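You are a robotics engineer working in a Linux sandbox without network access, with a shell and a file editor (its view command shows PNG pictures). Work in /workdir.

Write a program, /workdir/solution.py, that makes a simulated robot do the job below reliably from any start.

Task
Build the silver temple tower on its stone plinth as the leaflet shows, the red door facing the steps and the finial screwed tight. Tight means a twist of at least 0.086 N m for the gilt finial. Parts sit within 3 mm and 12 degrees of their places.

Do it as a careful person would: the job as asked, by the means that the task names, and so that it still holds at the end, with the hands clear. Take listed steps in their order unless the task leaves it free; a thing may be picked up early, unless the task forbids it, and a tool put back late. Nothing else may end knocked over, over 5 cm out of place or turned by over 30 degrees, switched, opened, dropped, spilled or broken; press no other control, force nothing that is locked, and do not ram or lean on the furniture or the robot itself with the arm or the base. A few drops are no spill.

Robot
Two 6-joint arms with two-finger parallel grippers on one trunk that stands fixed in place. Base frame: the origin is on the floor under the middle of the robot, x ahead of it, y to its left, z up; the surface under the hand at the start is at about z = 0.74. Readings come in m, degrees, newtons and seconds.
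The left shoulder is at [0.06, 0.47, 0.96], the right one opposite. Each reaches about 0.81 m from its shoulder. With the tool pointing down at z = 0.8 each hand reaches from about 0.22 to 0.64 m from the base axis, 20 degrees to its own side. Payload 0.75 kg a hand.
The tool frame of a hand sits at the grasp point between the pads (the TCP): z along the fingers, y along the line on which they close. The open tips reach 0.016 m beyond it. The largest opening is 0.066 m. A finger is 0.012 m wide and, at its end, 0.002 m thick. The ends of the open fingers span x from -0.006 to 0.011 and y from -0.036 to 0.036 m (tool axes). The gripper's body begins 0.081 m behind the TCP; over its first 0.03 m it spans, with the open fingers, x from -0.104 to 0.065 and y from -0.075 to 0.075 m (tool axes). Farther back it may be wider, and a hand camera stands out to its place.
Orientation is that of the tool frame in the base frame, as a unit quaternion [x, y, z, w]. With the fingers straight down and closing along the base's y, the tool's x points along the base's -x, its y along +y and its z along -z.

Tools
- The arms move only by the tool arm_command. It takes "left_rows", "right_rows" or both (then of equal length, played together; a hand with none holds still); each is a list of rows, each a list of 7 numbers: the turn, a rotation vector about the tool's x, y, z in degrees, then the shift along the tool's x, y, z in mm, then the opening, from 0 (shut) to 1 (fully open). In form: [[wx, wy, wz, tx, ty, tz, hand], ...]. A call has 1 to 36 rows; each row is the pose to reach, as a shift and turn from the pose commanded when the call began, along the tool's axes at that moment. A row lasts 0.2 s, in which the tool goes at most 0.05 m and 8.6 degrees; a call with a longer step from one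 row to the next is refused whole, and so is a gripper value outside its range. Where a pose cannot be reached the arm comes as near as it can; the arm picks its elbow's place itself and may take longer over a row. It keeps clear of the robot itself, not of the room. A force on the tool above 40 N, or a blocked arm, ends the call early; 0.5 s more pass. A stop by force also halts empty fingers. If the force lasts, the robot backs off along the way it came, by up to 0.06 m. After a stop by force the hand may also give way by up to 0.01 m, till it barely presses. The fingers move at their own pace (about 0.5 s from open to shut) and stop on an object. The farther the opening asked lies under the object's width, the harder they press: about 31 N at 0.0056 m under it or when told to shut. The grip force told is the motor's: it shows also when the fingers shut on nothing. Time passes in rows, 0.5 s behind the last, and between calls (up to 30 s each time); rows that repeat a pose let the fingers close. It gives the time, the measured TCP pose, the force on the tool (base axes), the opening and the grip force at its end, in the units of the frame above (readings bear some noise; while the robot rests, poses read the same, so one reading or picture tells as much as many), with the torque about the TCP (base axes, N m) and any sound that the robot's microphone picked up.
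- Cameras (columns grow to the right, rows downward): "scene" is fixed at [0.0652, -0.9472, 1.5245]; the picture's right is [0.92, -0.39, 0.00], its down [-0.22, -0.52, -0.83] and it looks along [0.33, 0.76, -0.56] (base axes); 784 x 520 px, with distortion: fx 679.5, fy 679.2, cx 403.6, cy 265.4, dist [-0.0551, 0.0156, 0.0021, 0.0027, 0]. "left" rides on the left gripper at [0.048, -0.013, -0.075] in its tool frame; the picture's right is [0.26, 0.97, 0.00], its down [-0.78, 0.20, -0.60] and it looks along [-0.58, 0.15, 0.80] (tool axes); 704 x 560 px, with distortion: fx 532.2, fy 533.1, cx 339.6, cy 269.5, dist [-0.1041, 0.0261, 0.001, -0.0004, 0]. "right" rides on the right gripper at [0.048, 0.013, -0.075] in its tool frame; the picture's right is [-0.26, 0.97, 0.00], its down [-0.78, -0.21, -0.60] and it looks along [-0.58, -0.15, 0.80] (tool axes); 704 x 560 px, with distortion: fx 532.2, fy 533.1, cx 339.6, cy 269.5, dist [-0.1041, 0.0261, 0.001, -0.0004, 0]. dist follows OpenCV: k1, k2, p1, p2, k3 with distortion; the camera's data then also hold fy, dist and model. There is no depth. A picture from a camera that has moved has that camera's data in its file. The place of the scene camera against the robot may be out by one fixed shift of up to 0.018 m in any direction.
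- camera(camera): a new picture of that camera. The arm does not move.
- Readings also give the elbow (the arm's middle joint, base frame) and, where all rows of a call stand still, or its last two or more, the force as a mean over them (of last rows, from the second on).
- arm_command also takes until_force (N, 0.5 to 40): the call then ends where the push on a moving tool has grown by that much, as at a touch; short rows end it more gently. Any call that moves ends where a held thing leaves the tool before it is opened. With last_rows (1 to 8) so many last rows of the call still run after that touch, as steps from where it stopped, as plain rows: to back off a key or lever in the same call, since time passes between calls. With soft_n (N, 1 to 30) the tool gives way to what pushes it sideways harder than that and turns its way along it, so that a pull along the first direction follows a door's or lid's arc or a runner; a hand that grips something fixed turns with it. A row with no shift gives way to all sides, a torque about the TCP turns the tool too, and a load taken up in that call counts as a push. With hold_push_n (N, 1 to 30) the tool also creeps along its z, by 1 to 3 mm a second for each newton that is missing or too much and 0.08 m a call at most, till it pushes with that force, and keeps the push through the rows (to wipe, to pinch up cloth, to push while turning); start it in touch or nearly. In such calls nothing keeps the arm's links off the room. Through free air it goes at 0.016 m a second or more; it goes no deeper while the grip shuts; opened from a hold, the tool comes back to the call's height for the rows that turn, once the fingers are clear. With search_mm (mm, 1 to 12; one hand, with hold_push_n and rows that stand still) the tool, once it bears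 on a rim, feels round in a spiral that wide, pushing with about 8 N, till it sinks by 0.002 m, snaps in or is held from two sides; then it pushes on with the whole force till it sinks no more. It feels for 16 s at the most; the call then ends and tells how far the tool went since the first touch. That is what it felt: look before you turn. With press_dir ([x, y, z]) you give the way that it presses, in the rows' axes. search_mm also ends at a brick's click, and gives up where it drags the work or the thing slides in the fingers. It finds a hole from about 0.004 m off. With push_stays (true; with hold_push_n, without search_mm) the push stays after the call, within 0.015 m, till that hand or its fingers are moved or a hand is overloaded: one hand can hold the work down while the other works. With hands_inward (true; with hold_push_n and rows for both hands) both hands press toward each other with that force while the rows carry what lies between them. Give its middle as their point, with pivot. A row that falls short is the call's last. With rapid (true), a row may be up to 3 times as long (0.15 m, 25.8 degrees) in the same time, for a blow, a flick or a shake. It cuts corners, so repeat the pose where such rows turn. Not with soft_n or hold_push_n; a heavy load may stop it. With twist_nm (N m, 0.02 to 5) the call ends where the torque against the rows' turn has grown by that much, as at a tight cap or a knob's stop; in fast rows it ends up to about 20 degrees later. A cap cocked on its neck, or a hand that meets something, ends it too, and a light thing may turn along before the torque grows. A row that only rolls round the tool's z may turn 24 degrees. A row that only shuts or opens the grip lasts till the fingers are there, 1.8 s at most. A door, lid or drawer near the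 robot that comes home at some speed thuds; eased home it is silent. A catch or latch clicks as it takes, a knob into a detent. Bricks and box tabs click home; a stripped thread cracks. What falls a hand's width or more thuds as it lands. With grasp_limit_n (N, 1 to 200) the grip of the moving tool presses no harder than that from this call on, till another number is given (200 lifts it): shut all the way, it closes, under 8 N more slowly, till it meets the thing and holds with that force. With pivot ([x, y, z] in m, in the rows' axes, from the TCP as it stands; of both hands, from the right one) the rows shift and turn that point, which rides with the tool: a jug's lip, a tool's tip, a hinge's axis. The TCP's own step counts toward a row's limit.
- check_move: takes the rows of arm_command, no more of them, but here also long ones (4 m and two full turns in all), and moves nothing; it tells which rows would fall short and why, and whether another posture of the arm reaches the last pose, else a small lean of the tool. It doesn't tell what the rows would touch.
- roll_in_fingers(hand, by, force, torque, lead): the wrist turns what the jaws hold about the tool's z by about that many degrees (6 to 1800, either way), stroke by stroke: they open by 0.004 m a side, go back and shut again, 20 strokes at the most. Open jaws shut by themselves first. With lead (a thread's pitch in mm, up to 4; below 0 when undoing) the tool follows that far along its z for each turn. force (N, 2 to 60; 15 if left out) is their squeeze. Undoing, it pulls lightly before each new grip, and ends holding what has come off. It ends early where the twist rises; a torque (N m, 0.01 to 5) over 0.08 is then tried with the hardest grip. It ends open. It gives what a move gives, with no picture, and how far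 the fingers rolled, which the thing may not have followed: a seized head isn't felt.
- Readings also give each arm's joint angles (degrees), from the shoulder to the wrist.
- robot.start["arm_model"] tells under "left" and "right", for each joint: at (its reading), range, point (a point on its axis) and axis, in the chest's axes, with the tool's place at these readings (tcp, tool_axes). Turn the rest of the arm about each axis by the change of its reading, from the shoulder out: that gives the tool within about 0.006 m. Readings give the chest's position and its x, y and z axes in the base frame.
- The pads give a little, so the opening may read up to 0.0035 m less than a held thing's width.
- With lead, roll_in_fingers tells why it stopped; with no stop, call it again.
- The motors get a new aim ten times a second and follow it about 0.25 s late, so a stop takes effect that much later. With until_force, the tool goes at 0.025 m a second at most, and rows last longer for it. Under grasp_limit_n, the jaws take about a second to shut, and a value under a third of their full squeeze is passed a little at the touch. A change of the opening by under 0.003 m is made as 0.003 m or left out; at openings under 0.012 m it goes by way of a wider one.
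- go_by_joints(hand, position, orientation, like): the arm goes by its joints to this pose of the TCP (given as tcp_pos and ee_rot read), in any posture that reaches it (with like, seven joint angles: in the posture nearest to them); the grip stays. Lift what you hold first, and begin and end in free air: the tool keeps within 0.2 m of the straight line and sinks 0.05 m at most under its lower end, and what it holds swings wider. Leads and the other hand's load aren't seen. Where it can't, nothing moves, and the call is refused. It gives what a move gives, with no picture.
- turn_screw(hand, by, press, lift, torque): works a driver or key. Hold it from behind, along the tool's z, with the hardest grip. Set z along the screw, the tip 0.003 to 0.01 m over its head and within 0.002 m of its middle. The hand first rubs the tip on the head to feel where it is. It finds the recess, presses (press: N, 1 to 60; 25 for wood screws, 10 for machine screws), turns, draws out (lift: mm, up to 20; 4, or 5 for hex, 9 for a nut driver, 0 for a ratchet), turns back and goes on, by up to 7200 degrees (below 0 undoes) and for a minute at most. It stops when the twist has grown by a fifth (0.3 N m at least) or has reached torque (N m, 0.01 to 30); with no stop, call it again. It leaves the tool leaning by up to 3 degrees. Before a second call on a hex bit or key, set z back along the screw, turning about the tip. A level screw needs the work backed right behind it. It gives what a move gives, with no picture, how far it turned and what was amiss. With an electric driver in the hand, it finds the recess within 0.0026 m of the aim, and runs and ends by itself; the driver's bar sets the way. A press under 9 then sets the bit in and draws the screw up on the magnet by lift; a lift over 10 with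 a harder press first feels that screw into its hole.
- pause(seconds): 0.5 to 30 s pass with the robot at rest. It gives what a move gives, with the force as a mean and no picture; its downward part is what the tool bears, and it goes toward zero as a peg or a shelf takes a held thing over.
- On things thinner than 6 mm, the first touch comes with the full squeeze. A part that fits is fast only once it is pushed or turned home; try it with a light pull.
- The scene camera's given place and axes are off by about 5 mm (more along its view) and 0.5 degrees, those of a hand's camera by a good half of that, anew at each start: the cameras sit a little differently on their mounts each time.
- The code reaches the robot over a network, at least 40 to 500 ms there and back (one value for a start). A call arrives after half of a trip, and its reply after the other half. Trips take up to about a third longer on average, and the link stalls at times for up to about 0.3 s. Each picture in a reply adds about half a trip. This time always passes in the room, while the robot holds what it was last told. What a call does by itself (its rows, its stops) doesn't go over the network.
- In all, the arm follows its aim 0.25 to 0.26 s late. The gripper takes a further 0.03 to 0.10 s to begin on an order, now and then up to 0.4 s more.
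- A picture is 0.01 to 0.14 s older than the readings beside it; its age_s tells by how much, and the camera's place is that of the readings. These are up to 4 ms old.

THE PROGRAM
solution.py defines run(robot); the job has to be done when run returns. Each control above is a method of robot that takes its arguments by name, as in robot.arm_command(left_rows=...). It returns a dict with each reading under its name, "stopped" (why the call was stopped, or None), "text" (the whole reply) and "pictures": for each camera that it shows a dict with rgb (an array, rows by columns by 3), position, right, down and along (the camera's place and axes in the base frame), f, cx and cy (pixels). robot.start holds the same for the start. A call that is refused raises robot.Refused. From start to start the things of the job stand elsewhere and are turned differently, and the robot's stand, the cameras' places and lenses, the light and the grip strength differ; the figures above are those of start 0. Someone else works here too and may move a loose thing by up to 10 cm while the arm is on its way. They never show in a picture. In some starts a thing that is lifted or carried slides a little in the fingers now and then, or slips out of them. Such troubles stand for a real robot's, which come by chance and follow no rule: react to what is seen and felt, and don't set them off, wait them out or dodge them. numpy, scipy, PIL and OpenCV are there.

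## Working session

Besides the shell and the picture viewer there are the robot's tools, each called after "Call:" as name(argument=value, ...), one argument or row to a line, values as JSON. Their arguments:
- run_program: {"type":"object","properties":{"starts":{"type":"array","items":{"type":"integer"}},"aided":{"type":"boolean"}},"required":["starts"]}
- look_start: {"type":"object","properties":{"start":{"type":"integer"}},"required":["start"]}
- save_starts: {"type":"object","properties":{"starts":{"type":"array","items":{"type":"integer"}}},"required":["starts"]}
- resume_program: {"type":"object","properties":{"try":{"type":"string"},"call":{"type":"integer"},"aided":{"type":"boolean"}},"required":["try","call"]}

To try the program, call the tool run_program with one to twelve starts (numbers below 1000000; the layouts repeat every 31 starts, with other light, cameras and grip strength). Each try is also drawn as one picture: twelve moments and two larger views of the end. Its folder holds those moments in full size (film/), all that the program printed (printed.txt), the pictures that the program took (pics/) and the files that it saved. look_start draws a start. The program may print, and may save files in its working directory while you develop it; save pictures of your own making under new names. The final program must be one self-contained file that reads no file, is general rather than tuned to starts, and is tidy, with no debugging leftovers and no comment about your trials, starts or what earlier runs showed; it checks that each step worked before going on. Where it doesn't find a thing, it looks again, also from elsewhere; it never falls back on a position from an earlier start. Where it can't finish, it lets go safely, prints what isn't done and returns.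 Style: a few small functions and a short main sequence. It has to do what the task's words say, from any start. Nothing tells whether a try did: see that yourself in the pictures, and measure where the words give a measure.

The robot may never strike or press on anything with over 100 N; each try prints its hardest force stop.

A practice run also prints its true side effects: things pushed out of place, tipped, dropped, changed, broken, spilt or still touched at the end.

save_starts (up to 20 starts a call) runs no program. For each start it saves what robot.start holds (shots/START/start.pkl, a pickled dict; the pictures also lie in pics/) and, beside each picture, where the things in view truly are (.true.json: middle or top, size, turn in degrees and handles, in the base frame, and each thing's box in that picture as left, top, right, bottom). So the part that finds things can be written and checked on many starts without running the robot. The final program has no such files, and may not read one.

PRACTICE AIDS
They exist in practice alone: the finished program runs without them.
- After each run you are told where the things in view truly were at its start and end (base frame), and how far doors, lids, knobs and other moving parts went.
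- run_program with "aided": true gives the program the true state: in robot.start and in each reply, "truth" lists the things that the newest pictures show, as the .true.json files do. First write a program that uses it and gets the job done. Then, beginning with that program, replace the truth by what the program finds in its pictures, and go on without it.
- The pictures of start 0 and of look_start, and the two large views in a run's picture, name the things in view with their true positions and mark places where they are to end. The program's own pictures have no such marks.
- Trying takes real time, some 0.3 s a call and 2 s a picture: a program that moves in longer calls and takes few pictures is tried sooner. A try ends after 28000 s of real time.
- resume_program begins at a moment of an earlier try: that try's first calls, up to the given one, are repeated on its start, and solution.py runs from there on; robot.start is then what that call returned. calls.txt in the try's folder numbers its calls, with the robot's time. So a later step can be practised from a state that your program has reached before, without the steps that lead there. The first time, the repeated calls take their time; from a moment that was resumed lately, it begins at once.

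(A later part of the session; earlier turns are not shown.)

```bash
cd /workdir && cat src/a0_head.py src/a1_const.py src/b1_geom.py src/b2_hand.py src/c_arm.py
```

```text
"""Builds the silver temple tower: threads each part onto the plinth's rod, then screws the finial on.

Lengths are in metres, angles in degrees, poses are 4x4 matrices in the base frame. The arms'
readings are some degrees out, so each arm is first calibrated on the holes of the parts.
"""
import copy
import itertools
from contextlib import suppress
from dataclasses import dataclass, replace

import cv2
import numpy as np
from numpy.linalg import inv, norm
from scipy.optimize import least_squares, linear_sum_assignment
from scipy.spatial.transform import Rotation

TABLE = 0.74

# The arms: link lengths, joint senses and limits, and the joint poses for surveying and resting.
UPPER_ARM, FOREARM, HAND, CRANK = 0.30594, 0.3, 0.2, 11.31
SENSE = {"left": np.array([-1, 1, 1, -1, 1, -1]), "right": np.ones(6)}
LOWEST, HIGHEST = np.array([-60, -95, 26, -160, 15, -173]), np.array([125, 68.5, 160, 160, 123, 173])
REST = np.array([5, -35, 110, 0, 80, 0.0])
SURVEY = np.array([[30, 3, 81, 5, 73, 153], [66, 16, 69, -1, 69, 136], [-9, -5, 103, 53, 82, 76],
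                   [53, 14, 79, 5, 113, 32], [30, 23, 64, 29, 111, 7], [60, 7, 76, -30, 102, -98],
                   [25, 2, 86, -27, 77, -99], [51, 17, 85, -47, 63, -119], [63, -2, 97, -33, 42, -144.0]])
# How far out the readings may be: six joints, the shoulder's shift and lean, the camera's shift and turn.
DOUBT = np.r_[1, 1, 1, 3, 1.5, 3, [0.004] * 3, 0.4, 0.4, 0.002, 0.002, 0.004, [0.25] * 3]

WIDEST = 0.066
HOLE = 0.007
UP = np.array([0, 0, 1.0])
CELL = 0.002
SLACK = np.array([0.03, 0.08, 0.06, 0.12, 0.1, 0.2])
HOVER = 0.06
ABOVE = 0.24
CRISP = 0.1
GILT = np.float32([0, 1, -1])
FINE_TILTS = sorted(range(-51, 49, 3), key=abs)
TABLE_TILTS, ROD_TILTS, RIGHTING_TILTS = (15, 0, 30, 40, -20, 46, -48), (37, 40, 33), (42, -46)
REACH = 0.53
STAND_FRONT, STAND_BOTTOM, STAND_TOP = 0.176, 0.775, 0.833
TRACE = 0.0005
STROKE, GRIP_HEIGHT, AJAR, BEARING, TIGHT = 336, 0.2305, 0.038, 0.04, 0.086

# ---------------------------------------------------------------- poses and kinematics

def spin(axis, degrees):
    """Turn about the axis 0, 1 or 2; an array of angles gives an array of poses."""
    angle = np.radians(degrees)
    i, j = (axis + 1) % 3, (axis + 2) % 3
    pose = np.zeros(np.shape(angle) + (4, 4)) + np.eye(4)
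    pose[..., i, i] = pose[..., j, j] = np.cos(angle)
    pose[..., j, i], pose[..., i, j] = np.sin(angle), -np.sin(angle)
    return pose


def shift(x=0.0, y=0.0, z=0.0):
    pose = np.zeros(np.broadcast(x, y, z).shape + (4, 4)) + np.eye(4)
    pose[..., 0, 3], pose[..., 1, 3], pose[..., 2, 3] = x, y, z
    return pose


def nudge(six):
    """Pose from a shift and a rotation vector; an array of those gives an array of poses."""
    six = np.asarray(six, float)
    pose = np.zeros(six.shape[:-1] + (4, 4)) + np.eye(4)
    pose[..., :3, 3], pose[..., :3, :3] = six[..., :3], Rotation.from_rotvec(np.radians(six[..., 3:])).as_matrix()
    return pose


def between(a, b):
    """Shift and rotation vector that lead from pose a to pose b, along a's axes."""
    step = inv(a) @ b
    return np.r_[step[:3, 3], Rotation.from_matrix(step[:3, :3]).as_rotvec(degrees=True)]


def carry(pose, points):
    return np.asarray(points) @ np.swapaxes(pose[..., :3, :3], -1, -2) + pose[..., None, :3, 3]


def standing(x, y, yaw, z=TABLE):
    return shift(x, y, z) @ spin(2, yaw)


def yaw_of(pose):
    return np.degrees(np.arctan2(pose[1, 0], pose[0, 0]))


def wrap(degrees, period=360):
    return (degrees + period / 2) % period - period / 2


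def pointing(azimuth, tilt):
    """Tool turn with level pads; with a tilt above 0 the fingers lean toward the azimuth, camera on top."""
    return spin(2, azimuth) @ spin(0, 180) @ spin(1, tilt)


def links(side, joints):
    """Poses of the forearm's end and of the tool, relative to the shoulder."""
    q = np.moveaxis(np.asarray(joints) * SENSE[side], -1, 0)
    wrist = (spin(2, q[0]) @ spin(1, q[1] + CRANK) @ shift(z=UPPER_ARM)
             @ spin(1, q[2] - CRANK) @ shift(z=FOREARM))
    return wrist, wrist @ spin(2, q[3]) @ spin(1, q[4]) @ spin(2, q[5]) @ shift(z=HAND)


def solve(side, tool):
    """Joint angles for tool poses relative to the shoulder; out of reach the elbow comes out straight."""
    x, y, z = np.moveaxis((tool @ [0, 0, -HAND, 1])[..., :3], -1, 0)
    far, odd = norm([x, y, z], axis=0), UPPER_ARM ** 2 - FOREARM ** 2
    waist, line = np.degrees([np.arctan2(y, x), np.arctan2(np.hypot(x, y), z)])
    cosines = [(far ** 2 + odd) / (2 * UPPER_ARM * far), (far ** 2 - odd) / (2 * FOREARM * far)]
    up, down = np.degrees(np.arccos(np.clip(cosines, -1, 1)))
    m = np.moveaxis(spin(1, -line - down) @ spin(2, -waist) @ tool, (-2, -1), (0, 1))
    wrist = np.arctan2(m[1, 2], m[0, 2]), np.arccos(np.clip(m[2, 2], -1, 1)), np.arctan2(m[2, 1], -m[2, 0])
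    return np.stack([waist, line - up - CRANK, up + down + CRANK, *np.degrees(wrist)], -1) * SENSE[side]


def leeway(joints):
    """How far the joints are from their nearest limit; a straight elbow is shunned twice as widely."""
    return np.minimum((joints - LOWEST) * [1, 1, 0.5, 1, 1, 1], HIGHEST - joints).min(-1)


def box_points(low, high, spacing=0.015):
    """Points on the faces of a box."""
    axes = [np.linspace(a, b, int((b - a) / spacing) + 2) for a, b in zip(low, high)]
    points = np.array(list(itertools.product(*axes)))
    return points[((points == low) | (points == high)).any(1)]


def fingers(opening):
    """Points on the two fingers, in the tool frame."""
    back = np.linspace(0, 0.08, 13)
    return np.array([[(0.003 + x * (0.006 + 0.21 * b), side * (opening / 2 + y), 0.016 - b)
                      for b in back for x in (-1, 0, 1) for y in (0.09 * b, 0.003 + 0.43 * b)] for side in (-1, 1)])


GRIPPER = np.vstack([box_points((-0.03, -0.075, -0.115), (0.035, 0.075, -0.081)),
                     box_points((-0.104, -0.024, -0.135), (-0.03, 0.024, -0.096)),
                     box_points((0.045, -0.022, -0.092), (0.066, 0.022, -0.072)),
                     box_points((-0.035, -0.035, -0.235), (0.035, 0.035, -0.115), 0.025)])
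SLEEVE = box_points((-0.035, -0.04, -0.28), (0.035, 0.04, 0), 0.03)


# ---------------------------------------------------------------- arms and cameras

class Mishap(Exception):
    """A step that did not work out and has to be tried afresh."""


def camera_pose(picture):
    pose = shift(*picture["position"])
    pose[:3, :3] = Rotation.from_matrix(np.c_[picture["right"], picture["down"], picture["along"]]).as_matrix()
    return pose


def stairs(start, path):
    """The path with shoulder and elbow rising and sinking together while the arm is nearly straight.

    Where they turn against each other there, their friction alone can read as a stopping force.
    """
    both, steps = np.array([0, 1, 1, 0, 0, 0]), []
    for a, b in zip([start, *path], path):
        points = np.linspace(a, b, int(abs(b - a)[1:3].max() / 5) + 2)
        for here, there in zip(points, points[1:]):
            if min(here[2], there[2]) < 55 and np.prod((there - here)[1:3]) < 0:
                high = np.where(both, np.minimum(here, there), here)
                steps += list(np.repeat([here - 0.2 * both, high - 0.4 * both, high - 0.2 * both], 2, 0))
            steps += [there, there]
    return steps


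class Arm:
    """One arm, driven in joint space, with its calibration and the play of its joints."""

    def __init__(self, robot, side):
        self.robot, self.side = robot, side
        self.shoulder = shift(*np.add(robot.start["chest position"], robot.start["arm_model"][side]["point"][1]))
        self.fault = np.zeros(len(DOUBT))
        self.learnt = np.zeros((2, 6))
        self.grip, self.held, self.origin = WIDEST, None, None
        self.mount = inv(self.read(robot.start)) @ camera_pose(robot.start["pictures"][side])
        self.aim = self.goal = self.joints

    def read(self, reply):
        pose = links(self.side, np.delete(reply[f"{self.side}_joint angles"], 2))[1]
        pose[:3, 3] = reply[f"{self.side}_tcp_pos"]
        self.joints = solve(self.side, inv(self.shoulder) @ pose)
        self.opening = reply[f"{self.side}_opening"]
        return pose

    def root(self):
        return self.shoulder @ nudge(np.r_[self.fault[6:11], 0])

    def tool(self, joints=None):
        """True pose of the tool at these joint readings."""
        return self.root() @ links(self.side, (self.joints if joints is None else joints) + self.fault[:6])[1]

    def camera(self, joints=None):
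        return self.tool(joints) @ self.mount @ nudge(self.fault[11:])

    def joints_for(self, pose):
        return solve(self.side, inv(self.root()) @ pose) - self.fault[:6]

    def play(self, joints):
        """By how much the command has to lead each joint, going down and going up; load widens it."""
        upper, fore = np.sin(np.radians([joints[1] + CRANK, joints[1] + joints[2]]))
        return self.learnt + [[-0.13, -0.8 - 1.6 * upper - 0.75 * fore, -0.15 - 0.62 * fore, -0.18, -0.18, -0.15],
                              [0.13, 0.25 - 0.48 * upper - 0.2 * fore, 0.25 - 0.28 * fore, 0.18, 0.18, 0.15]]

    def look(self):
        return View(self, self.robot.camera(camera=self.side)["pictures"][self.side])

    def send(self, aims, **options):
        """Plays one row for each set of joint angles."""
        here = links(self.side, self.aim)[1]
        steps = [between(here, pose) for pose in links(self.side, aims)[1]]
        rows = [np.r_[step[3:], step[:3] * 1000, min(self.grip / WIDEST, 1)].tolist() for step in steps]
        reply = self.robot.arm_command(**{f"{self.side}_rows": rows}, **options)
        self.read(reply)
        self.aim = aims[-1]
        if reply["stopped"]:
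            self.aim = self.goal = self.joints
            raise Mishap(reply["stopped"])
        if "out of reach" in reply["text"]:
            self.anchor()
        return reply

    def anchor(self):
        """Commands the present pose outright, if the robot allows it, so that later rows count from a known one."""
        self.goal, aim = self.joints, self.joints + self.play(self.joints).mean(0)
        pose = self.shoulder @ links(self.side, aim)[1]
        with suppress(self.robot.Refused):
            self.read(self.robot.go_by_joints(
                hand=self.side, position=pose[:3, 3].tolist(), like=np.insert(aim, 2, 0).tolist(),
                orientation=Rotation.from_matrix(pose[:3, :3]).as_quat().tolist()))
            self.aim = aim

    def follow(self, path, stride=0.04, learn=False, retries=4):
        """Runs through joint positions, leading each joint by its play, which is learnt on the way."""
        aims, legs, here, lead, sense = [self.aim], [0], self.joints, self.aim - self.joints, np.full(6, -1)
        for leg, joints in enumerate(path):
            moving = abs(joints - here) > SLACK
            sense = np.where(moving, joints > here, sense)
            lead = np.where(moving, self.play(joints)[sense, range(6)], lead)
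            here = np.where(moving, joints, here)
            aims += list(self.rows_between(aims[-1], here + lead, stride))
            legs += [leg] * (len(aims) - len(legs))
        rows = np.array(aims[1:] + aims[-1:] * 3)
        try:
            for first in range(0, len(rows), 20):
                self.send(rows[first:first + 20])
        except Mishap as stop:
            if not retries or self.joints[2] > 65 or "force" not in str(stop):
                raise
            self.anchor()
            rest = path[legs[abs(aims - self.aim).max(1).argmin()]:]
            return self.follow(stairs(self.joints, rest), stride, retries=retries - 1)
        self.goal = path[-1]
        for joint in np.flatnonzero((sense >= 0) & learn):
            self.learnt[sense[joint], joint] += np.clip(here[joint] - self.joints[joint], -0.3, 0.3) * 0.6

    def roll(self, joints, step):
        """Rolls the wrist in such steps, the other joints in the middle of their play; gives the torque against it."""
        rolls = np.linspace(self.aim[5], joints[5], int(abs(joints[5] - self.aim[5]) / step) + 2)
        others = (joints + self.play(joints).mean(0))[:5]
        reply = self.send(np.array([np.r_[others, roll] for roll in np.r_[rolls, rolls[-1]]]))
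        self.goal = joints
        return -links(self.side, self.joints)[1][:3, 2] @ reply[f"{self.side}_wrist_torque"]

    def rows_between(self, start, end, stride):
        for count in itertools.count(1):
            aims = np.linspace(start, end, count + 1)
            poses = links(self.side, aims)[1]
            steps = inv(poses[:-1]) @ poses[1:]
            turns = Rotation.from_matrix(steps[:, :3, :3]).magnitude()
            if norm(steps[:, :3, 3], axis=1).max() < stride and np.degrees(turns.max()) < 8.3:
                return aims[1:]

    def line(self, start, end, stride=0.012):
        """Joint positions along a straight way between two poses."""
        step = between(start, end)
        count = int(max(norm(step[:3]) / stride, norm(step[3:]) / 5)) + 1
        return self.joints_for(start @ nudge(np.linspace(0, step, count + 1)[1:]))

    def glide(self, pose, stride=0.012):
        self.follow(self.line(self.tool(self.goal), pose, stride))

    def settle(self, pose, tolerance=0.0005, tries=6):
        """Corrects until the tool stands over the pose."""
        for _ in range(tries):
            error = pose[:3, 3] - self.tool()[:3, 3]
            if norm(error * [1, 1, 0.5]) < tolerance:
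                break
            self.follow([self.joints_for(pose)], learn=True)

    def set_grip(self, width, **options):
        self.grip = width
        self.send(np.array([self.aim] * 3), **options)


class View:
    """A picture of a hand's camera; its pose follows the arm's calibration."""

    def __init__(self, arm, picture):
        self.arm, self.rgb, self.dist = arm, picture["rgb"], np.array(picture["dist"], float)
        self.matrix = np.array([[picture["f"], 0, picture["cx"]], [0, picture["fy"], picture["cy"]], [0, 0, 1]])
        self.joints = solve(arm.side, inv(arm.shoulder) @ camera_pose(picture) @ inv(arm.mount))
        self.tones = cv2.GaussianBlur(np.log(self.rgb + np.float32(25)), (0, 0), 0.9)
        self.place()
        self.open = np.pad(np.ones(np.subtract(self.rgb.shape[:2], 8), np.float32), 4)
        for finger in carry(arm.tool(self.joints), fingers(arm.opening)):
            self.hide(finger)

    def hide(self, points):
        """Leaves out the part of the picture that a body with these corners covers."""
        points = carry(inv(self.pose), points)
        pixels = (points / points[:, 2:] @ self.matrix.T)[points[:, 2] > 0.02, :2]
        cv2.fillConvexPoly(self.open, cv2.convexHull(pixels.astype(np.int32)), 0)

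    def place(self):
        self.pose = self.arm.camera(self.joints)
        self.eye = self.pose[:3, 3]

    def project(self, points):
        """Pixels of points in the base frame; those far outside the picture get negative ones."""
        x, y, z = np.moveaxis((points - self.eye) @ self.pose[:3, :3], -1, 0)
        behind = np.hypot(x, y) > 1.1 * z
        x, y = x / np.maximum(z, 1e-3), y / np.maximum(z, 1e-3)
        (k1, k2, p1, p2, k3), r = self.dist, x * x + y * y
        gain = 1 + r * (k1 + r * (k2 + r * k3)) + 2 * (p1 * y + p2 * x)
        pixels = np.stack([x * gain + p2 * r, y * gain + p1 * r], -1) * self.matrix.diagonal()[:2]
        return np.where(behind[..., None], -99.0, pixels + self.matrix[:2, 2])

    def shows(self, point):
        return sample(self.open, self.project(point)) > 0.5

    def cast(self, pixels, z):
        """Points at the height z that these pixels show."""
        flat = cv2.undistortPoints(np.reshape(pixels, (-1, 1, 2)).astype(float), self.matrix, self.dist)[:, 0]
        rays = np.c_[flat, np.ones(len(flat))] @ self.pose[:3, :3].T
        return self.eye + rays * ((z - self.eye[2]) / rays[:, 2])[:, None]
```

```bash
cd /workdir && cat src/d_calib.py src/e_shape.py src/f_bench.py
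```

```text
# ---------------------------------------------------------------- calibration on the parts' holes

def sample(image, pixels):
    """The image's values at an array of pixels; 0 outside it."""
    count = pixels.size // 2
    rows = np.resize(pixels.astype(np.float32), (count // 256 + 1, 256, 2))
    values = cv2.remap(image, rows, None, cv2.INTER_LINEAR).reshape((-1,) + image.shape[2:])
    return values[:count].reshape(pixels.shape[:-1] + image.shape[2:])


def table_grid(spacing, height):
    x, y = np.mgrid[0.12:0.75:spacing, -0.52:0.55:spacing]
    return np.dstack([x, y, np.full(x.shape, TABLE + height)])


PLANE = table_grid(CELL, 0)


def peaks(score, size, least):
    """Indices of the local maxima above a least value, the highest first."""
    found = (score == cv2.dilate(score, np.ones((size, size)))) & (score > least)
    return np.argwhere(found)[np.argsort(-score[found])]


def find_holes(view):
    """Pixels of small dark spots that are ringed by something brighter."""
    plane = table_grid(0.001, 0.015)
    pixels = view.project(plane)
    grey = sample(view.rgb[..., :2].mean(-1, dtype=np.float32), pixels)
    middle = cv2.GaussianBlur(grey, (0, 0), 1.3)
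    ring = cv2.erode(cv2.GaussianBlur(grey, (0, 0), 0.7), cv2.circle(np.zeros((15, 15), np.uint8), (7, 7), 7, 1))
    score = (ring - middle) / (ring + 10) * sample(view.open, pixels)
    around, spots = np.mgrid[-7:8, -7:8], []
    for i, j in peaks(score[7:-7, 7:-7], 9, 0.3) + 7:
        depth = ring[i, j] * 0.8 - grey[i - 7:i + 8, j - 7:j + 8]
        weight = np.clip(depth / max(ring[i, j] * 0.8 - middle[i, j] * 1.2, 1), 0, 1) * (norm(around, axis=0) < 7)
        spots.append(plane[i, j] + np.r_[(around * weight).sum((1, 2)) / weight.sum() * 0.001, 0])
    return view.project(np.reshape(spots, (-1, 3)))


class Marks:
    """Holes seen from many poses; adjusting them together with the arms' faults calibrates the arms."""

    def __init__(self, views, arms=()):
        self.arms, self.sightings = arms, []
        self.points, self.height, self.doubt = np.zeros((0, 3)), np.zeros(0), np.zeros(0)
        for view in views:
            self.add(view)

    def add(self, view):
        """Matches the view's holes with the known ones, keeps the others as new, and adjusts everything."""
        view.place()
        pixels = find_holes(view)
        if not len(pixels):
            return
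        marks = np.full(len(pixels), -1)
        if len(self.points):
            offsets = np.stack([view.cast(pixels, point[2]) - point for point in self.points], 1)[..., :2]
            trials = np.vstack([[0, 0], offsets[norm(offsets, axis=-1) < 0.05]])
            gaps = norm(offsets - trials[:, None, None], axis=-1)
            votes = np.exp(-(gaps.min(2) / 0.01) ** 2).sum(1) - (norm(trials, axis=1) / 0.04) ** 2
            gaps = gaps[votes.argmax()]
            marks = np.where(gaps.min(1) < 0.018, gaps.argmin(1), -1)
        known = marks >= 0
        self.sightings.append((view, marks[known], pixels[known]))
        if known.any():
            self.adjust()
        marks[~known] = len(self.points) + np.arange((~known).sum())
        if not known.all():
            self.points = np.vstack([self.points, view.cast(pixels[~known], TABLE + 0.015)])
            self.height = np.r_[self.height, np.full((~known).sum(), TABLE + 0.015)]
            self.doubt = np.r_[self.doubt, np.full((~known).sum(), 0.006)]
        self.sightings[-1] = (view, marks, pixels)

    def misfit(self, values):
        faults, points = np.split(values, [len(self.arms) * len(DOUBT)])
        self.points = points.reshape(-1, 3)
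        for arm, fault in zip(self.arms, faults.reshape(-1, len(DOUBT))):
            arm.fault = fault * DOUBT
        errors = []
        for view, marks, pixels in self.sightings:
            view.place()
            error = (view.project(self.points[marks]) - pixels) / 0.6
            errors.append((error / (1 + (error ** 2).sum(1, keepdims=True) / 4) ** 0.35).ravel())
        return np.concatenate(errors + [faults, (self.points[:, 2] - self.height) / self.doubt])

    def adjust(self):
        values = np.concatenate([arm.fault / DOUBT for arm in self.arms] + [self.points.ravel()])
        self.misfit(least_squares(self.misfit, values, x_scale="jac", ftol=1e-3, max_nfev=12).x)


# ---------------------------------------------------------------- shapes and their edges in pictures

class Shape:
    """A square or round body given by (half width, height) pairs, with points along its edges."""

    def __init__(self, name, millimetres, sides=4, hole=True):
        self.name, self.profile, self.round = name, np.array(millimetres) / 1000, sides > 4
        (self.half, self.height), self.outline = self.profile.max(0), np.insert(self.profile, 1, 0, axis=1)
        turn = np.radians(np.arange(sides + 1) * 360 / sides + 45)
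        rim = np.c_[np.cos(turn), np.sin(turn)] / (1 if self.round else np.cos(np.pi / 4))
        rings = np.array([np.c_[rim * half, np.full(sides + 1, z)] for half, z in self.profile])
        walls = np.cross(rings[:-1, 1:] - rings[:-1, :-1], rings[1:, :-1] - rings[:-1, :-1])
        faces = np.concatenate([np.tile(-UP, (1, sides, 1)), walls, np.tile(UP, (1, sides, 1))])
        edges = []
        for k, s in itertools.product(range(len(rings)), range(sides)):
            if np.cross(faces[k, s], faces[k + 1, s]) @ (rings[k, s] - rings[k, s + 1]) > 0:
                edges.append((rings[k, s], rings[k, s + 1], faces[k, s], faces[k + 1, s], 0.6 * (not self.round)))
            if k:
                edges.append((rings[k - 1, s], rings[k, s], faces[k, s - 1], faces[k, s], 0.3 * (not self.round)))
            if hole and k in (0, len(rings) - 1):
                a, b = (np.r_[rim[s + n] * HOLE / 2, self.profile[k, 1]] for n in (0, 1))
                edges.append((a, b, faces[-1 if k else 0, 0], faces[-1 if k else 0, 0], 2.0))
        spread = []
        for a, b, one, other, crease in edges:
            count = int(norm(b - a) ** 0.5 / 0.02) + 1
            spread += [np.r_[a + (b - a) * (n + 0.5) / count, (b - a) / norm(b - a), one, other, crease,
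                             norm(b - a) / count * 100] for n in range(count)]
        self.edges = np.array(spread)

    def on(self, other, lowest):
        """This shape together with another, from this height upward."""
        both, edges = copy.copy(self), np.vstack([self.edges, other.edges])
        both.edges = edges[edges[:, 2] > lowest]
        return both

    def evidence(self, views, poses):
        """For each pose, how well the views show this shape's edges there, and how much edge was in sight."""
        total, seen = np.zeros((2, len(poses)))
        points, along, *faces, crease, length = np.split(self.edges, [3, 6, 9, 12, 13], axis=1)
        for view in views:
            rays = carry(inv(poses), [view.eye]) - points
            one, other = (np.einsum("pij,ij->pi", rays, normals) > 0 for normals in faces)
            weight = ((one ^ other) + (one & other) * crease.T) * length.T
            shown = np.nonzero(weight)
            pixels, ahead = (view.project(carry(poses, points + along * gap)[shown]) for gap in (0, 0.0005))
            across = (ahead - pixels)[:, ::-1] * [1, -1]
            across *= 1.2 / (norm(across, axis=1, keepdims=True) + 1e-9)
            step = norm(sample(view.tones, pixels + across) - sample(view.tones, pixels - across), axis=1)
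            weight = weight[shown] * sample(view.open, pixels)
            total += np.bincount(shown[0], weight * np.log((step + 0.05) / 0.17), len(poses))
            seen += np.bincount(shown[0], weight, len(poses))
        return total, seen

    def fit(self, views, pose, steps, reach=2, own_axes=False):
        """The best pose near the given one, searched in shrinking steps, and how crisp its edges are."""
        free, best = np.flatnonzero(steps), np.zeros(np.count_nonzero(steps))
        pivot = pose @ shift(z=self.height) if own_axes else shift(*carry(pose, [UP * self.height / 2])[0])
        for scale in (1, 1, 0.5, 0.5, 0.25, 0.25, 0.12, 0.12, 0.06):
            grid = best + np.array(list(itertools.product(range(-reach, reach + 1), repeat=len(free)))) * scale
            trials = pivot @ nudge(grid @ np.diag(steps)[free]) @ inv(pivot) @ pose
            total, seen = self.evidence(views, trials)
            choice = (total - 0.03 * (grid ** 2).sum(1)).argmax()
            best, reach = grid[choice], 1
        return trials[choice], total[choice] / (seen[choice] + 1)

    def on_side(self):
        """Its pose when it lies on its longest side, with its bulk over the origin."""
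        half, z = self.profile.T
        out, up = max(np.diff(self.profile, axis=0), key=norm)
        pose = spin(1, 90 - np.degrees(np.arctan2(out, up))) @ shift(z=-np.average(z, weights=half ** 2))
        return shift(z=-carry(pose, self.outline)[:, 2].min()) @ pose

    def resting(self, flipped):
        """Its pose when it stands at the origin, on its foot or on its head."""
        return shift(z=self.height * flipped) @ spin(0, 180 * flipped)


def roof(name, width):
    return Shape(f"{name} roof", [(width / 2, 0), (width / 2, 7), (11, 17)])


TERRACE, SHRINE = Shape("terrace", [(29, 0), (29, 14)]), Shape("shrine room", [(17, 0), (17, 30)])
SPACER, CROWN = Shape("spacer", [(10, 0), (10, 11)]), Shape("crown block", [(8, 0), (11, 2.5), (11, 7.5), (8, 10)])
TOWER = [TERRACE, SHRINE, roof("widest", 58), SPACER, roof("wide", 51), SPACER, roof("medium", 44), SPACER,
         roof("narrow", 37), SPACER, roof("narrowest", 30), CROWN]
FINIAL = Shape("finial", [(8.7, 0), (8.7, 10.5), (3.5, 15.5), (6.2, 20), (2.3, 27), (0.8, 36)], 16, hole=False)
SLAB = Shape("plinth", [(55, 0), (55, 28)], hole=False)

ROD = Shape("rod", [(3, 160), (3, 208)], hole=False)
CAP = Shape("crown block in its place", [(11, 201), (11, 208.5), (8, 211)], hole=False)
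STUD = Shape("stud", [(2.5, 208), (2.5, 221), (1.5, 222)], 16, hole=False)


# ---------------------------------------------------------------- the bench and ways across it

@dataclass(eq=False)
class Thing:
    shape: Shape
    pose: np.ndarray
    door_known: bool = False
    sure: bool = True

    def corners(self):
        half, height = self.shape.half, self.shape.height
        return carry(self.pose, list(itertools.product((-half, half), (-half, half), (0, height))))

    def middle(self):
        return self.corners().mean(0)

    def lying(self):
        return abs(self.pose[2, 2]) < 0.7

    def overturned(self):
        return self.pose[2, 2] < -0.2


def footprint(plinth):
    steps = box_points((-0.015, -0.075, 0), (0.015, 0, SLAB.height), 1)
    return np.vstack([Thing(SLAB, plinth).corners(), carry(plinth, steps)])


def lifted(tools, opening, height=HOVER):
    """Tool poses raised by this height; from under the edge of the robot's stand they also draw outward."""
    outward = np.clip(2 * (STAND_FRONT + 0.01 + 0.6 * opening - tools[..., 0, 3]), 0, 0.07)
    return shift(x=outward * (tools[..., 2, 3] < TABLE + 0.035) * height / HOVER, z=height) @ tools


def cells(points):
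    """Rows and columns of the table's map for these points."""
    index = ((points[..., :2] - PLANE[0, 0, :2]) / CELL).round().astype(np.int32)
    return tuple(np.moveaxis(np.clip(index, 0, np.subtract(PLANE.shape[:2], 1)), -1, 0))


def paint(image, points, value):
    cv2.fillConvexPoly(image, cv2.convexHull(np.column_stack(cells(points)[::-1]).astype(np.int32)), float(value))


def disc(radius):
    return cv2.getStructuringElement(cv2.MORPH_ELLIPSE, (2 * round(radius / CELL) + 1,) * 2)


class Heights:
    """How high things reach over the table, for keeping the arms clear of them."""

    def __init__(self, bench, *without, tower=True):
        self.map, self.grown = bench.ground.copy(), {}
        solids = [thing.corners() for thing in bench.things if thing not in without]
        if tower:
            solids += [footprint(bench.plinth),
                       carry(bench.plinth, box_points((-0.03, -0.03, 0), (0.03, 0.03, bench.level()), 1)),
                       carry(bench.plinth, box_points((-0.005, -0.005, 0), (0.005, 0.005, bench.summit()), 1))]
        for corners in sorted(solids, key=lambda points: points[:, 2].max()):
            paint(self.map, corners, corners[:, 2].max())

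    def under(self, points, margin):
        """The greatest height within the margin around each point."""
        if margin not in self.grown:
            self.grown[margin] = cv2.dilate(self.map, disc(margin))
        return self.grown[margin][cells(points)]

    def avoids(self, points, beside, above):
        """For each set of points, whether it keeps these distances from everything, the robot's stand included."""
        x, z = points[..., 0], points[..., 2]
        at_stand = (x < STAND_FRONT + beside + 0.002) & (z > STAND_BOTTOM) & (z < STAND_TOP + above)
        return ((z > self.under(points, beside) + above) & ~at_stand).all(-1)

    def clear(self, arm, joints, opening, roomy=False):
        """For each joint position, whether the arm can take it without touching anything."""
        fine = leeway(joints) > 0
        wrist, tool = (arm.root() @ pose for pose in links(arm.side, joints[fine] + arm.fault[:6]))
        body = np.concatenate([carry(tool, GRIPPER), carry(wrist, SLEEVE)], 1)
        tips = fingers(opening).reshape(-1, 3)
        tips = carry(tool, np.vstack([tips, arm.held.corners()]) if roomy and arm.held else tips)
        margins = ((0.022, 0.02), (0.02, 0.02)) if roomy else ((0.01, 0.005), (0.002, 0))
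        fine[fine] = self.avoids(body, *margins[0]) & self.avoids(tips, *margins[1])
        return fine

    def ease(self, arm, tools, opening, rise=HOVER):
        """For each tool pose, how freely the arm comes down to it from that much higher; 0 where it cannot."""
        heights = np.linspace(0, rise, int(rise / 0.05) + 2)
        joints = arm.joints_for(np.array([lifted(tools.reshape(-1, 4, 4), opening, height) for height in heights]))
        ease = np.clip(leeway(joints).min(0), 0, 12) * (np.ptp(joints, axis=0).max(-1) < 90)
        for level in joints:
            ease[ease > 0] *= self.clear(arm, level[ease > 0], opening)
        return ease

    def way(self, arm, start, end):
        """Joint positions of a clear way, by lifting the arm at both ends as far as is needed."""
        def leg(a, b, roomy):
            return self.clear(arm, np.linspace(a, b, int(abs(b - a).max() / 1.5) + 2)[1:], arm.grip, roomy).all()

        def exits(joints):
            lifted = joints + [[waist, -lift, bend, 0, 0, 0] for lift, bend, waist in itertools.product(
                (0, 6, 14, 25, 40), (0, 12, -12), (0, 8, -8))]
            return [via for via in lifted[self.clear(arm, lifted, arm.grip, True)] if leg(joints, via, False)]

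        start = start.clip(LOWEST + 0.1, HIGHEST - 0.1)
        pairs = itertools.product(exits(start) or exits(start - [0, 4, 0, 0, 0, 0]), exits(end))
        for a, b in sorted(pairs, key=lambda pair: abs(pair[0] - start).sum() + abs(pair[1] - end).sum()):
            if leg(a, b, True):
                return [a, b, end]
        raise Mishap(f"no clear way for the {arm.side} arm")


class Bench:
    """What is known of the arms and of the job's things."""

    def __init__(self, robot):
        self.robot, self.arms = robot, [Arm(robot, side) for side in ("left", "right")]
        self.todo = TOWER + [FINIAL]
        self.things, self.plinth, self.ground = [], None, None
        self.surveyed = self.placed = self.upset = self.tight = False
        self.mishaps = []

    def varied(self, choices):
        """The choices in their order, or in another one for each mishap at the present stage."""
        count = self.mishaps.count(len(self.todo))
        return [choices[k] for k in np.random.default_rng(count).permutation(len(choices))] if count else choices

    def level(self):
        """Height of the tower so far."""
        return SLAB.height + sum(shape.height for shape in TOWER[:len(TOWER) + 1 - len(self.todo)])

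    def summit(self):
        return STUD.height if len(self.todo) > 1 else self.level() + FINIAL.height

    def travel(self, arm, joints):
        """Moves one arm to a joint position, after sending the other one to rest."""
        for mover in sorted(self.arms, key=lambda each: each is arm):
            goal = joints if mover is arm else REST
            if abs(goal - mover.goal).max() > 3:
                mover.learnt /= 2
                mover.follow([goal] if self.ground is None else Heights(self).way(mover, mover.goal, goal))
```

```bash
cd /workdir && cat src/g_survey.py src/h_plan.py
```

```text
# ---------------------------------------------------------------- finding the things

def against_wood(view, plane):
    """The plane's colours in log units against the bare wood, and where the view shows them."""
    tones, shown = sample(view.tones, view.project(plane)), view.shows(plane)
    return tones - np.median(tones[shown & (plane[..., 0] > 0.25)], 0), shown


def top_view(views, plane):
    """The plane's colours as most views show them."""
    layers = [np.ma.array(tones, mask=~shown[..., None].repeat(3, -1))
              for tones, shown in (against_wood(view, plane) for view in views)]
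    return np.ma.median(np.ma.stack(layers), 0).filled(0).astype(np.float32)


def find_plinth(views):
    """The pose of the big grey square, turned so that its bright steps lie toward -y."""
    plane = table_grid(0.004, SLAB.height)
    grey = np.clip(top_view(views, plane) @ np.float32([-1, 0, 1]), 0, 0.35)
    blobs = plane[tuple(peaks(2 * cv2.blur(grey, (23, 23)) - cv2.blur(grey, (43, 43)) * 1.6, 15, 0.1)[:3].T)]
    dx, dy, yaw = np.mgrid[-0.009:0.01:0.003, -0.009:0.01:0.003, 0:90:3].reshape(3, -1)
    fits = []
    for blob in blobs:
        shown, poses = [view for view in views if view.shows(blob)], standing(blob[0] + dx, blob[1] + dy, yaw)
        fits.append(SLAB.fit(shown, poses[SLAB.evidence(shown, poses)[0].argmax()], [0.0015, 0.0015, 0, 0, 0, 1.5]))
    note('plinth', [(pose[:2, 3] - blob[:2], blob[:2], round(quality, 2)) for blob, (pose, quality) in zip(blobs, fits)])
    pose, quality = max(fits, key=lambda fit: fit[1], default=(None, -1))
    if quality < 0.25:
        raise Mishap("the plinth is not to be seen")
    sides = pose @ spin(2, np.arange(0, 360, 90))
    patch = carry(sides, box_points((-0.008, -0.052, SLAB.height), (0.008, -0.04, SLAB.height), 0.004))
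    brightness = [np.where(view.shows(patch), sample(view.tones, view.project(patch)).sum(-1), np.nan) for view in views]
    return sides[np.nanmedian(np.hstack(brightness), 1).argmax()]


def bevelled(views, point):
    """Whether the hole at this point has the wide mouth of a part's underside."""
    rings = point + spin(2, np.arange(0, 360, 10))[:, :3, 0] * np.reshape([0, 0.0052, 0.0075], (3, 1, 1))
    middle, mouth, face = np.swapaxes([sample(view.tones, view.project(rings)) for view in views], 0, 1)
    face = np.median(face, 1, keepdims=True)
    return np.median(norm(mouth - face, axis=-1).mean(1) / norm(middle - face, axis=-1).mean(1)) > 0.095


def rate_hole(bench, views, point):
    """For each kind of part, how well it explains the hole at this point, and its pose there.

    A part that has got there unseen may be upside down.
    """
    ring = point + spin(2, np.arange(0, 360, 20))[:, :3, 0] * 0.007
    gilt = np.mean([np.median(sample(view.tones, view.project(ring)) @ GILT) for view in views]) > 0.2
    upright = bench.ground is None or any(
        thing.sure and thing.pose[2, 2] > 0.7 and norm((thing.middle() - point)[:2]) < 0.004 for thing in bench.things)
    doubts = {False: 0} if upright else {False: 4, True: 0} if bevelled(views, point) else {False: 0, True: 4}
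    rated = {}
    for shape, flipped in itertools.product(set(TOWER), doubts):
        poses = shift(*point - UP * shape.height) @ spin(2, np.arange(0, 90, 3)) @ shape.resting(flipped)
        total = shape.evidence(views, poses)[0] / len(views)
        squareness = total.max() - total.mean()
        score = total.max() + squareness + 8 * (gilt and shape is SPACER) - doubts[flipped]
        if squareness > 3 and abs(point[2] - TABLE - shape.height) < 0.007 and score > rated.get(shape, [0])[0]:
            rated[shape] = score, yaw_of(poses[total.argmax()]), flipped
    return rated


def find_parts(bench, views):
    """The parts that stand on the table, found by their holes; the first time they also refine the calibration."""
    marks, wanted = Marks(views), bench.todo[:-1]
    seen_in = [[view for view, known, _ in marks.sightings if mark in known] for mark in range(len(marks.points))]
    rated = [rate_hole(bench, seen, point) if len(seen) > 1 else {} for seen, point in zip(seen_in, marks.points)]
    scores = np.array([[rates.get(shape, [0])[0] for rates in rated] for shape in wanted]).reshape(-1, len(rated))
    best = np.array([max(rates.values(), default=[0])[0] for rates in rated])
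    scores *= (scores > best - 6) & (scores > 15)
    found = [(wanted[part], mark) for part, mark in zip(*linear_sum_assignment(-scores)) if scores[part, mark]]
    if bench.ground is None:
        for shape, mark in found:
            marks.height[mark], marks.doubt[mark] = TABLE + shape.height, 0.0007
        marks.arms = bench.arms
        marks.adjust()
        for view in views:
            view.place()
    things = []
    for shape, mark in found:
        _, yaw, flipped = rated[mark][shape]
        pose = standing(*marks.points[mark, :2], yaw) @ shape.resting(flipped)
        things.append(Thing(shape, shape.fit(seen_in[mark], pose, [0.0005, 0.0005, 0, 0, 0, 2], 1)[0]))
    return things


def find_stray(bench, views, shape):
    """A thing that shows no hole, like the finial, at one of the table's odd spots that nothing else explains."""
    plane = table_grid(CELL, 0.009)
    tones = top_view(views, plane)
    odd = cv2.GaussianBlur(tones @ GILT if shape is FINIAL else norm(tones, axis=-1), (0, 0), 2)
    spots = plane[tuple(peaks(odd - cv2.blur(odd, (21, 21)), 11, 0.04).T)]
    taken = np.array([thing.middle()[:2] for thing in bench.things] + [bench.plinth[:2, 3]])
    bare = True if bench.ground is None else bench.ground[cells(spots)] < TABLE + 0.01
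    spots = spots[(norm(spots[:, None, :2] - taken, axis=-1).min(1) > 0.02) & (spots[:, 0] > 0.17) & bare]
    dx, dy, yaw = np.mgrid[-0.009:0.01:0.003, -0.009:0.01:0.003, 0:360:12].reshape(3, -1)
    fits = []
    for spot in spots[:8]:
        shown, poses = [view for view in views if view.shows(spot)], standing(spot[0] + dx, spot[1] + dy, yaw) @ shape.on_side()
        total, seen = shape.evidence(shown, poses)
        tries = [shape.fit(shown, pose, [0.001, 0.001, 0, 0, 0, 4], 1) for pose in poses[np.argsort(-total)[:3]]]
        tries += [shape.fit(shown, standing(*spot[:2], 0), [0.003, 0.003, 0, 0, 0, 0], 3)] * shape.round
        fits += [(pose, (quality - np.mean(total / (seen + 1))) * len(shown) ** 0.5) for pose, quality in tries]
    note('stray', shape.name, [(pose[:3, 3].round(3).tolist(), round(float(score), 2)) for pose, score in sorted(fits, key=lambda fit: -fit[1])[:6]])
    pose, score = max(fits, key=lambda fit: fit[1], default=(None, 0))
    return [Thing(shape, pose)] if score > 1.95 else []


def survey(bench):
    """Looks the table over with both hands and notes where everything is."""
    views = []
    for arm, joints in itertools.product(bench.arms, SURVEY):
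        bench.travel(arm, joints)
        views.append(arm.look())
    identify(bench, views)


def shows_wood(view, height):
    """Where the view shows bare wood behind the plane at this height, and where it shows that plane at all."""
    tones, shown = against_wood(view, PLANE + UP * height)
    tones, shown = cv2.medianBlur(tones, 5), cv2.erode(shown.astype(np.uint8), disc(0.006))
    edges = cv2.morphologyEx(tones.mean(-1), cv2.MORPH_GRADIENT, np.ones((3, 3)))
    return shown * (tones.std(-1) < 0.075) * (edges < 0.12), shown


def find_ground(bench, views):
    """Heights of the surroundings: bare wood, a trace more where nothing may be put, and other people's things."""
    votes, seen = np.sum([shows_wood(view, 0) for view in views], 0)
    ours = np.zeros(PLANE.shape[:2], np.uint8)
    for corners in [thing.corners() for thing in bench.things] + [footprint(bench.plinth)]:
        paint(ours, corners, 1)
    bare = ((votes > 0.6 * seen) & (seen > 1)) | cv2.dilate(ours, disc(0.016))
    bare = cv2.morphologyEx(bare, cv2.MORPH_CLOSE, disc(0.002))
    labels, x = cv2.connectedComponents(bare, connectivity=4)[1], PLANE[..., 0]
    table = labels == np.bincount(labels[bare > 0]).argmax()
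    foreign = ~cv2.morphologyEx(bare, cv2.MORPH_CLOSE, disc(0.006)).astype(bool) & (x > np.percentile(x[table], 3))
    for thing in bench.things:
        foreign &= norm(PLANE - thing.middle(), axis=-1) > 0.05
    tall = np.full(x.shape, 0.022)
    for height in (0.022, 0.034, 0.046):
        tall[~np.any([cv2.erode(shows_wood(view, height)[0], disc(0.002)) for view in views], 0)] = height + 0.012
    leaflet = (x - x[ours > 0].max() - 0.015) * 1.4
    tall = np.where(leaflet > 0, np.maximum(leaflet, 0.058), tall)
    return np.float32(TABLE + np.where(foreign, tall, TRACE * (~table | (x < 0.2))))


def sits(bench, views):
    """Whether the views show the part whose turn it is on the tower; the shrine room shows by hiding the gilt rod."""
    shape = bench.todo[0]
    if shape is SHRINE:
        rod = carry(bench.plinth @ shift(z=bench.level()), box_points((-0.004, -0.004, 0.003), (0.004, 0.004, 0.009), 0.002))
        gilt = [np.percentile(sample(view.tones, view.project(rod)) @ GILT, 80) for view in views if view.shows(rod).all()]
        note('sits shrine', np.round(gilt, 2), round(np.median(gilt or [1]), 2))
        return np.median(gilt or [1]) < 0.19
    steps = [0.0006, 0.0006, 0.0015, 0, 0, 0] if shape is FINIAL else [0.0006, 0.0006, 0.0005, 0, 0, 2]
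    pose, quality = shape.fit(views, bench.plinth @ shift(z=bench.level()), steps, 1)
    note('sits', shape.name, (between(bench.plinth @ shift(z=bench.level()), pose) * [1e3, 1e3, 1e3, 1, 1, 1]).round(1), round(quality, 2))
    return quality > 0.25


def missing(bench):
    """The kinds of things that are still to be built in but are not known to be on the table."""
    return [shape for shape in dict.fromkeys(bench.todo)
            if sum(thing.shape is shape for thing in bench.things) < bench.todo.count(shape)]


def identify(bench, views):
    if bench.ground is None:
        Marks(views, bench.arms)
    bench.things = find_parts(bench, views)
    bench.plinth = find_plinth(views)
    for shape in missing(bench):
        bench.things += find_stray(bench, views, shape)
    if bench.todo[0] in missing(bench) and sits(bench, views):
        bench.todo = bench.todo[1:]
    ground = find_ground(bench, views)
    bench.ground = ground if bench.ground is None else np.minimum(ground, bench.ground)
    bench.surveyed, bench.placed = True, False
    note('found', len(bench.things), 'of', len(bench.todo), 'plinth', bench.plinth[:2, 3].round(3), round(yaw_of(bench.plinth)))


def look_at(bench, target, eyes):
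    """A view of the target from the first of these places that a hand's camera can get to, if any."""
    heights, rays = Heights(bench), np.linspace(eyes, target - [0.02, 0, 0.015], 30)
    eyes = eyes[~((rays[..., 0] < STAND_FRONT) & (rays[..., 2] < STAND_TOP)).any(0)]
    turns = pointing(*np.mgrid[0:360:15, -10:60:10].reshape(2, -1))
    for eye, arm in itertools.product(eyes, sorted(bench.arms, key=lambda arm: norm(arm.shoulder[:3, 3] - target))):
        tools = shift(*(eye - (turns @ arm.mount)[:, :3, 3]).T) @ turns
        x, y, z = carry(inv(tools @ arm.mount), [target])[:, 0].T
        joints = arm.joints_for(tools[np.hypot(x, y + 0.12 * z) < 0.12 * z])
        joints = joints[heights.clear(arm, joints, WIDEST, roomy=True)]
        if len(joints):
            bench.travel(arm, min(joints, key=lambda each: abs(each - arm.goal).max()))
            return arm.look()
    return None


def redness(view, pose):
    """How much redder than its top the shrine room is where a door in its -y face would be."""
    door = box_points((-0.002, -SHRINE.half, 0.007), (0.002, -SHRINE.half, 0.015), 0.002)
    top = box_points((-0.012, -0.012, SHRINE.height), (0.012, 0.012, SHRINE.height), 0.008)
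    return np.subtract(*(np.median(sample(view.tones, view.project(carry(pose, points))) @ [1, -2, 1])
                         for points in (door, top)))


def find_door(bench, shrine):
    """Looks at the shrine room's faces in turn and, once sure, turns its pose so that the door is toward -y."""
    faces, plain = shrine.pose @ spin(2, np.arange(0, 360, 90)), []
    for k in np.argsort(faces[:, 0, 1])[::-1]:
        eyes = carry(faces[k], [[x, y, z] for y, z in ((-0.11, 0.17), (-0.08, 0.17), (-0.13, 0.25))
                                for x in (0, 0.06, -0.06)])
        view = look_at(bench, shrine.middle(), eyes)
        if view:
            face = refit(SHRINE, view, faces[k])
            note('door', k, round(redness(view, face), 2), round(yaw_of(face)))
            if redness(view, face) > 0.25:
                shrine.pose, shrine.door_known = face, True
                return True
            plain.append(k)
    if len(plain) == 3:
        shrine.pose, shrine.door_known = np.delete(faces, plain, 0)[0], True
    return shrine.door_known


def refit(shape, view, pose):
    """The exact pose of a thing that should be near this one, standing or lying."""
    if view is None:
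        raise Mishap(f"the {shape.name} cannot be looked at")
    turn = 0 if shape.round and pose[2, 2] > 0.7 else 3 if shape.round else 2
    found, quality = shape.fit([view], pose, [0.002, 0.002, 0, 0, 0, turn], 3)
    note('refit', shape.name, (between(pose, found) * [1e3, 1e3, 1e3, 1, 1, 1]).round(1), round(quality, 2))
    if quality < CRISP:
        raise Mishap(f"the {shape.name} is not where it should be")
    return found


# ---------------------------------------------------------------- planning how to carry things

@dataclass
class Move:
    """A way to carry a thing: the arm, the tool's pose in the thing's frame, and the pose the thing is to get."""
    arm: Arm
    hand: np.ndarray
    opening: float
    askew: bool = False
    goal: np.ndarray = None
    ease: float = 12


def hold(thing, azimuth, tilt):
    """Tool pose in the thing's frame, with the fingertips just clear of the table and of the plane of its foot."""
    tool, shape = pointing(azimuth, tilt), thing.shape
    tips = carry(tool, [[-0.003, 0, 0.016], [0.009, 0, 0.016]])
    axis, foot = thing.pose[:3, 2], thing.pose[:3, 3]
    widest = carry(thing.pose, shape.outline[shape.outline[:, 0] == shape.half])[:, 2].min()
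    spot = np.r_[foot[:2], max(widest, TABLE + (0.008 if shape is SHRINE else 0.002)) - tips[:, 2].min()]
    if thing.lying():
        spot[:2] += axis[:2] / norm(axis[:2]) ** 2 * (0.0015 - ((spot + tips - foot) @ axis).min())
    elif shape is not FINIAL:
        spot[:2] -= (tips.mean(0) + (tips[0] - tips[1]) * np.clip(tilt / 110, -0.35, 0.35))[:2]
    return inv(thing.pose) @ shift(*spot) @ tool


def holds(bench, thing, tilts, skews=(0,), room=0.014):
    """The ways of holding the thing, with so much room between the open pads, as moves without a goal."""
    if thing.lying():
        azimuths = yaw_of(thing.pose @ spin(1, -90)) + np.array([0, 180])
    else:
        azimuths = yaw_of(thing.pose) + np.arange(0, 360, 30 if thing.shape.round else 90)
    widths = [2 * thing.shape.half * abs(spin(2, skew)[0, :2]).sum() for skew in skews]
    return [Move(arm, hold(thing, azimuth + skew, tilt), min(width + room, WIDEST), skew != 0)
            for skew, width in zip(skews, widths) if width < WIDEST - 0.007
            for tilt in tilts for azimuth in azimuths for arm in bench.arms]


def takeable(heights, thing, moves):
    """Those of the moves that can begin where the thing is, the easy ones first."""
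    ease = [min(heights.ease(move.arm, thing.pose @ move.hand, move.opening)[0], move.ease, 6) for move in moves]
    return [moves[k] for k in np.argsort(np.negative(ease), kind="stable") if ease[k]]


def grasps(bench, heights, thing):
    """The ways of taking the thing where it is: the usual ones or else ever more awkward ones."""
    for tilts, skews, room in [(TABLE_TILTS, [0], 0.014), (FINE_TILTS, [0], 0.01)] + [
            (FINE_TILTS, [skew, -skew], 0.01) for skew in (9, 18, 27, 36)]:
        if moves := takeable(heights, thing, holds(bench, thing, tilts, skews, room)):
            return moves
    return []


def toward(heights, moves, goals, rise=HOVER):
    """Each of the moves that reaches one of the goals, led to the first goal that it reaches with ease."""
    for move in moves:
        for some in np.array_split(goals, len(goals) // 300 + 1):
            ease = heights.ease(move.arm, some @ move.hand, move.opening, rise)
            if ease.any():
                yield replace(move, goal=some[ease.argmax()], ease=ease.max())
                break


def free_poses(heights, thing):
    """The thing's pose carried to free spots of the table, the nearest first, in all turns."""
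    spots, (x, y, _) = table_grid(0.025, 0).reshape(-1, 3), thing.middle()
    spots = spots[np.argsort(norm(spots - thing.middle(), axis=1))]
    turns = spin(2, np.arange(0, 360, 24)) @ shift(-x, -y) @ thing.pose
    poses = (shift(spots[:, 0], spots[:, 1])[:, None] @ turns).reshape(-1, 4, 4)
    half, height = thing.shape.half, thing.shape.height
    body = carry(poses, box_points((-half, -half, 0), (half, half, height), 0.025))
    return poses[heights.under(body, 0.016).max(1) < TABLE + TRACE / 2]


def starts_for(heights, thing, moves):
    """The free poses from which one of the moves could begin."""
    poses = free_poses(heights, thing)
    fine = np.zeros(len(poses), bool)
    for move in moves:
        fine[~fine] = heights.ease(move.arm, poses[~fine] @ move.hand, move.opening) > 5
    return poses[fine]


def first_move(bench, heights, thing, moves):
    """One of the moves if it can begin where the thing is, or else one that takes it nearer to such a start."""
    for move in takeable(heights, thing, bench.varied(moves)):
        return move
    firsts = bench.varied(grasps(bench, heights, thing))
    for _ in range(2 if firsts else 0):
        starts = starts_for(heights, thing, moves)
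        for move in toward(heights, firsts, starts):
            return move
        moves = list(toward(heights, holds(bench, thing, TABLE_TILTS), starts))
    raise Mishap(f"the {thing.shape.name} cannot be taken where it is")


def topplings(bench, heights, thing):
    """The moves that tip the thing far over, to be let go a little above a free spot."""
    spots = free_poses(heights, Thing(TERRACE, standing(*thing.middle()[:2], 0)))
    releases = spots @ shift(z=0.052) @ pointing(0, -75)
    return [led for move in holds(bench, thing, (50, 45)) for led in toward(heights, [move], releases @ inv(move.hand))]


def toward_rod(bench, thing):
    """The next move that takes the thing onto the rod or nearer to that; a lying finial is stood up first."""
    heights, upright = Heights(bench, thing), thing
    if thing.overturned():
        return first_move(bench, heights, thing, [move for move in topplings(bench, heights, thing) if move.goal[2, 2] > 0.5])
    if thing.lying():
        upright = Thing(thing.shape, standing(*thing.middle()[:2], 0))
    turns = np.arange(0, 360, 30 if thing.shape is FINIAL else 360 if thing.shape is SHRINE else 90)
    moves = list(toward(Heights(bench, thing, tower=False), holds(bench, upright, (0,) if thing.shape is FINIAL else ROD_TILTS),
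                        bench.plinth @ standing(0, 0, turns, bench.level()), ABOVE - bench.level()))
    moves = [move for move in moves if move.ease > 7] or moves
    if thing.lying():
        moves = list(toward(heights, holds(bench, thing, RIGHTING_TILTS), starts_for(heights, upright, moves)))
    return first_move(bench, heights, thing, moves)


def aside(bench, thing, allowed):
    """The next move that takes the thing to a free spot of which the function allows the pose."""
    heights = Heights(bench, thing)
    poses = free_poses(heights, thing)
    return first_move(bench, heights, thing, list(toward(heights, holds(bench, thing, TABLE_TILTS), poses[allowed(poses)])))
```

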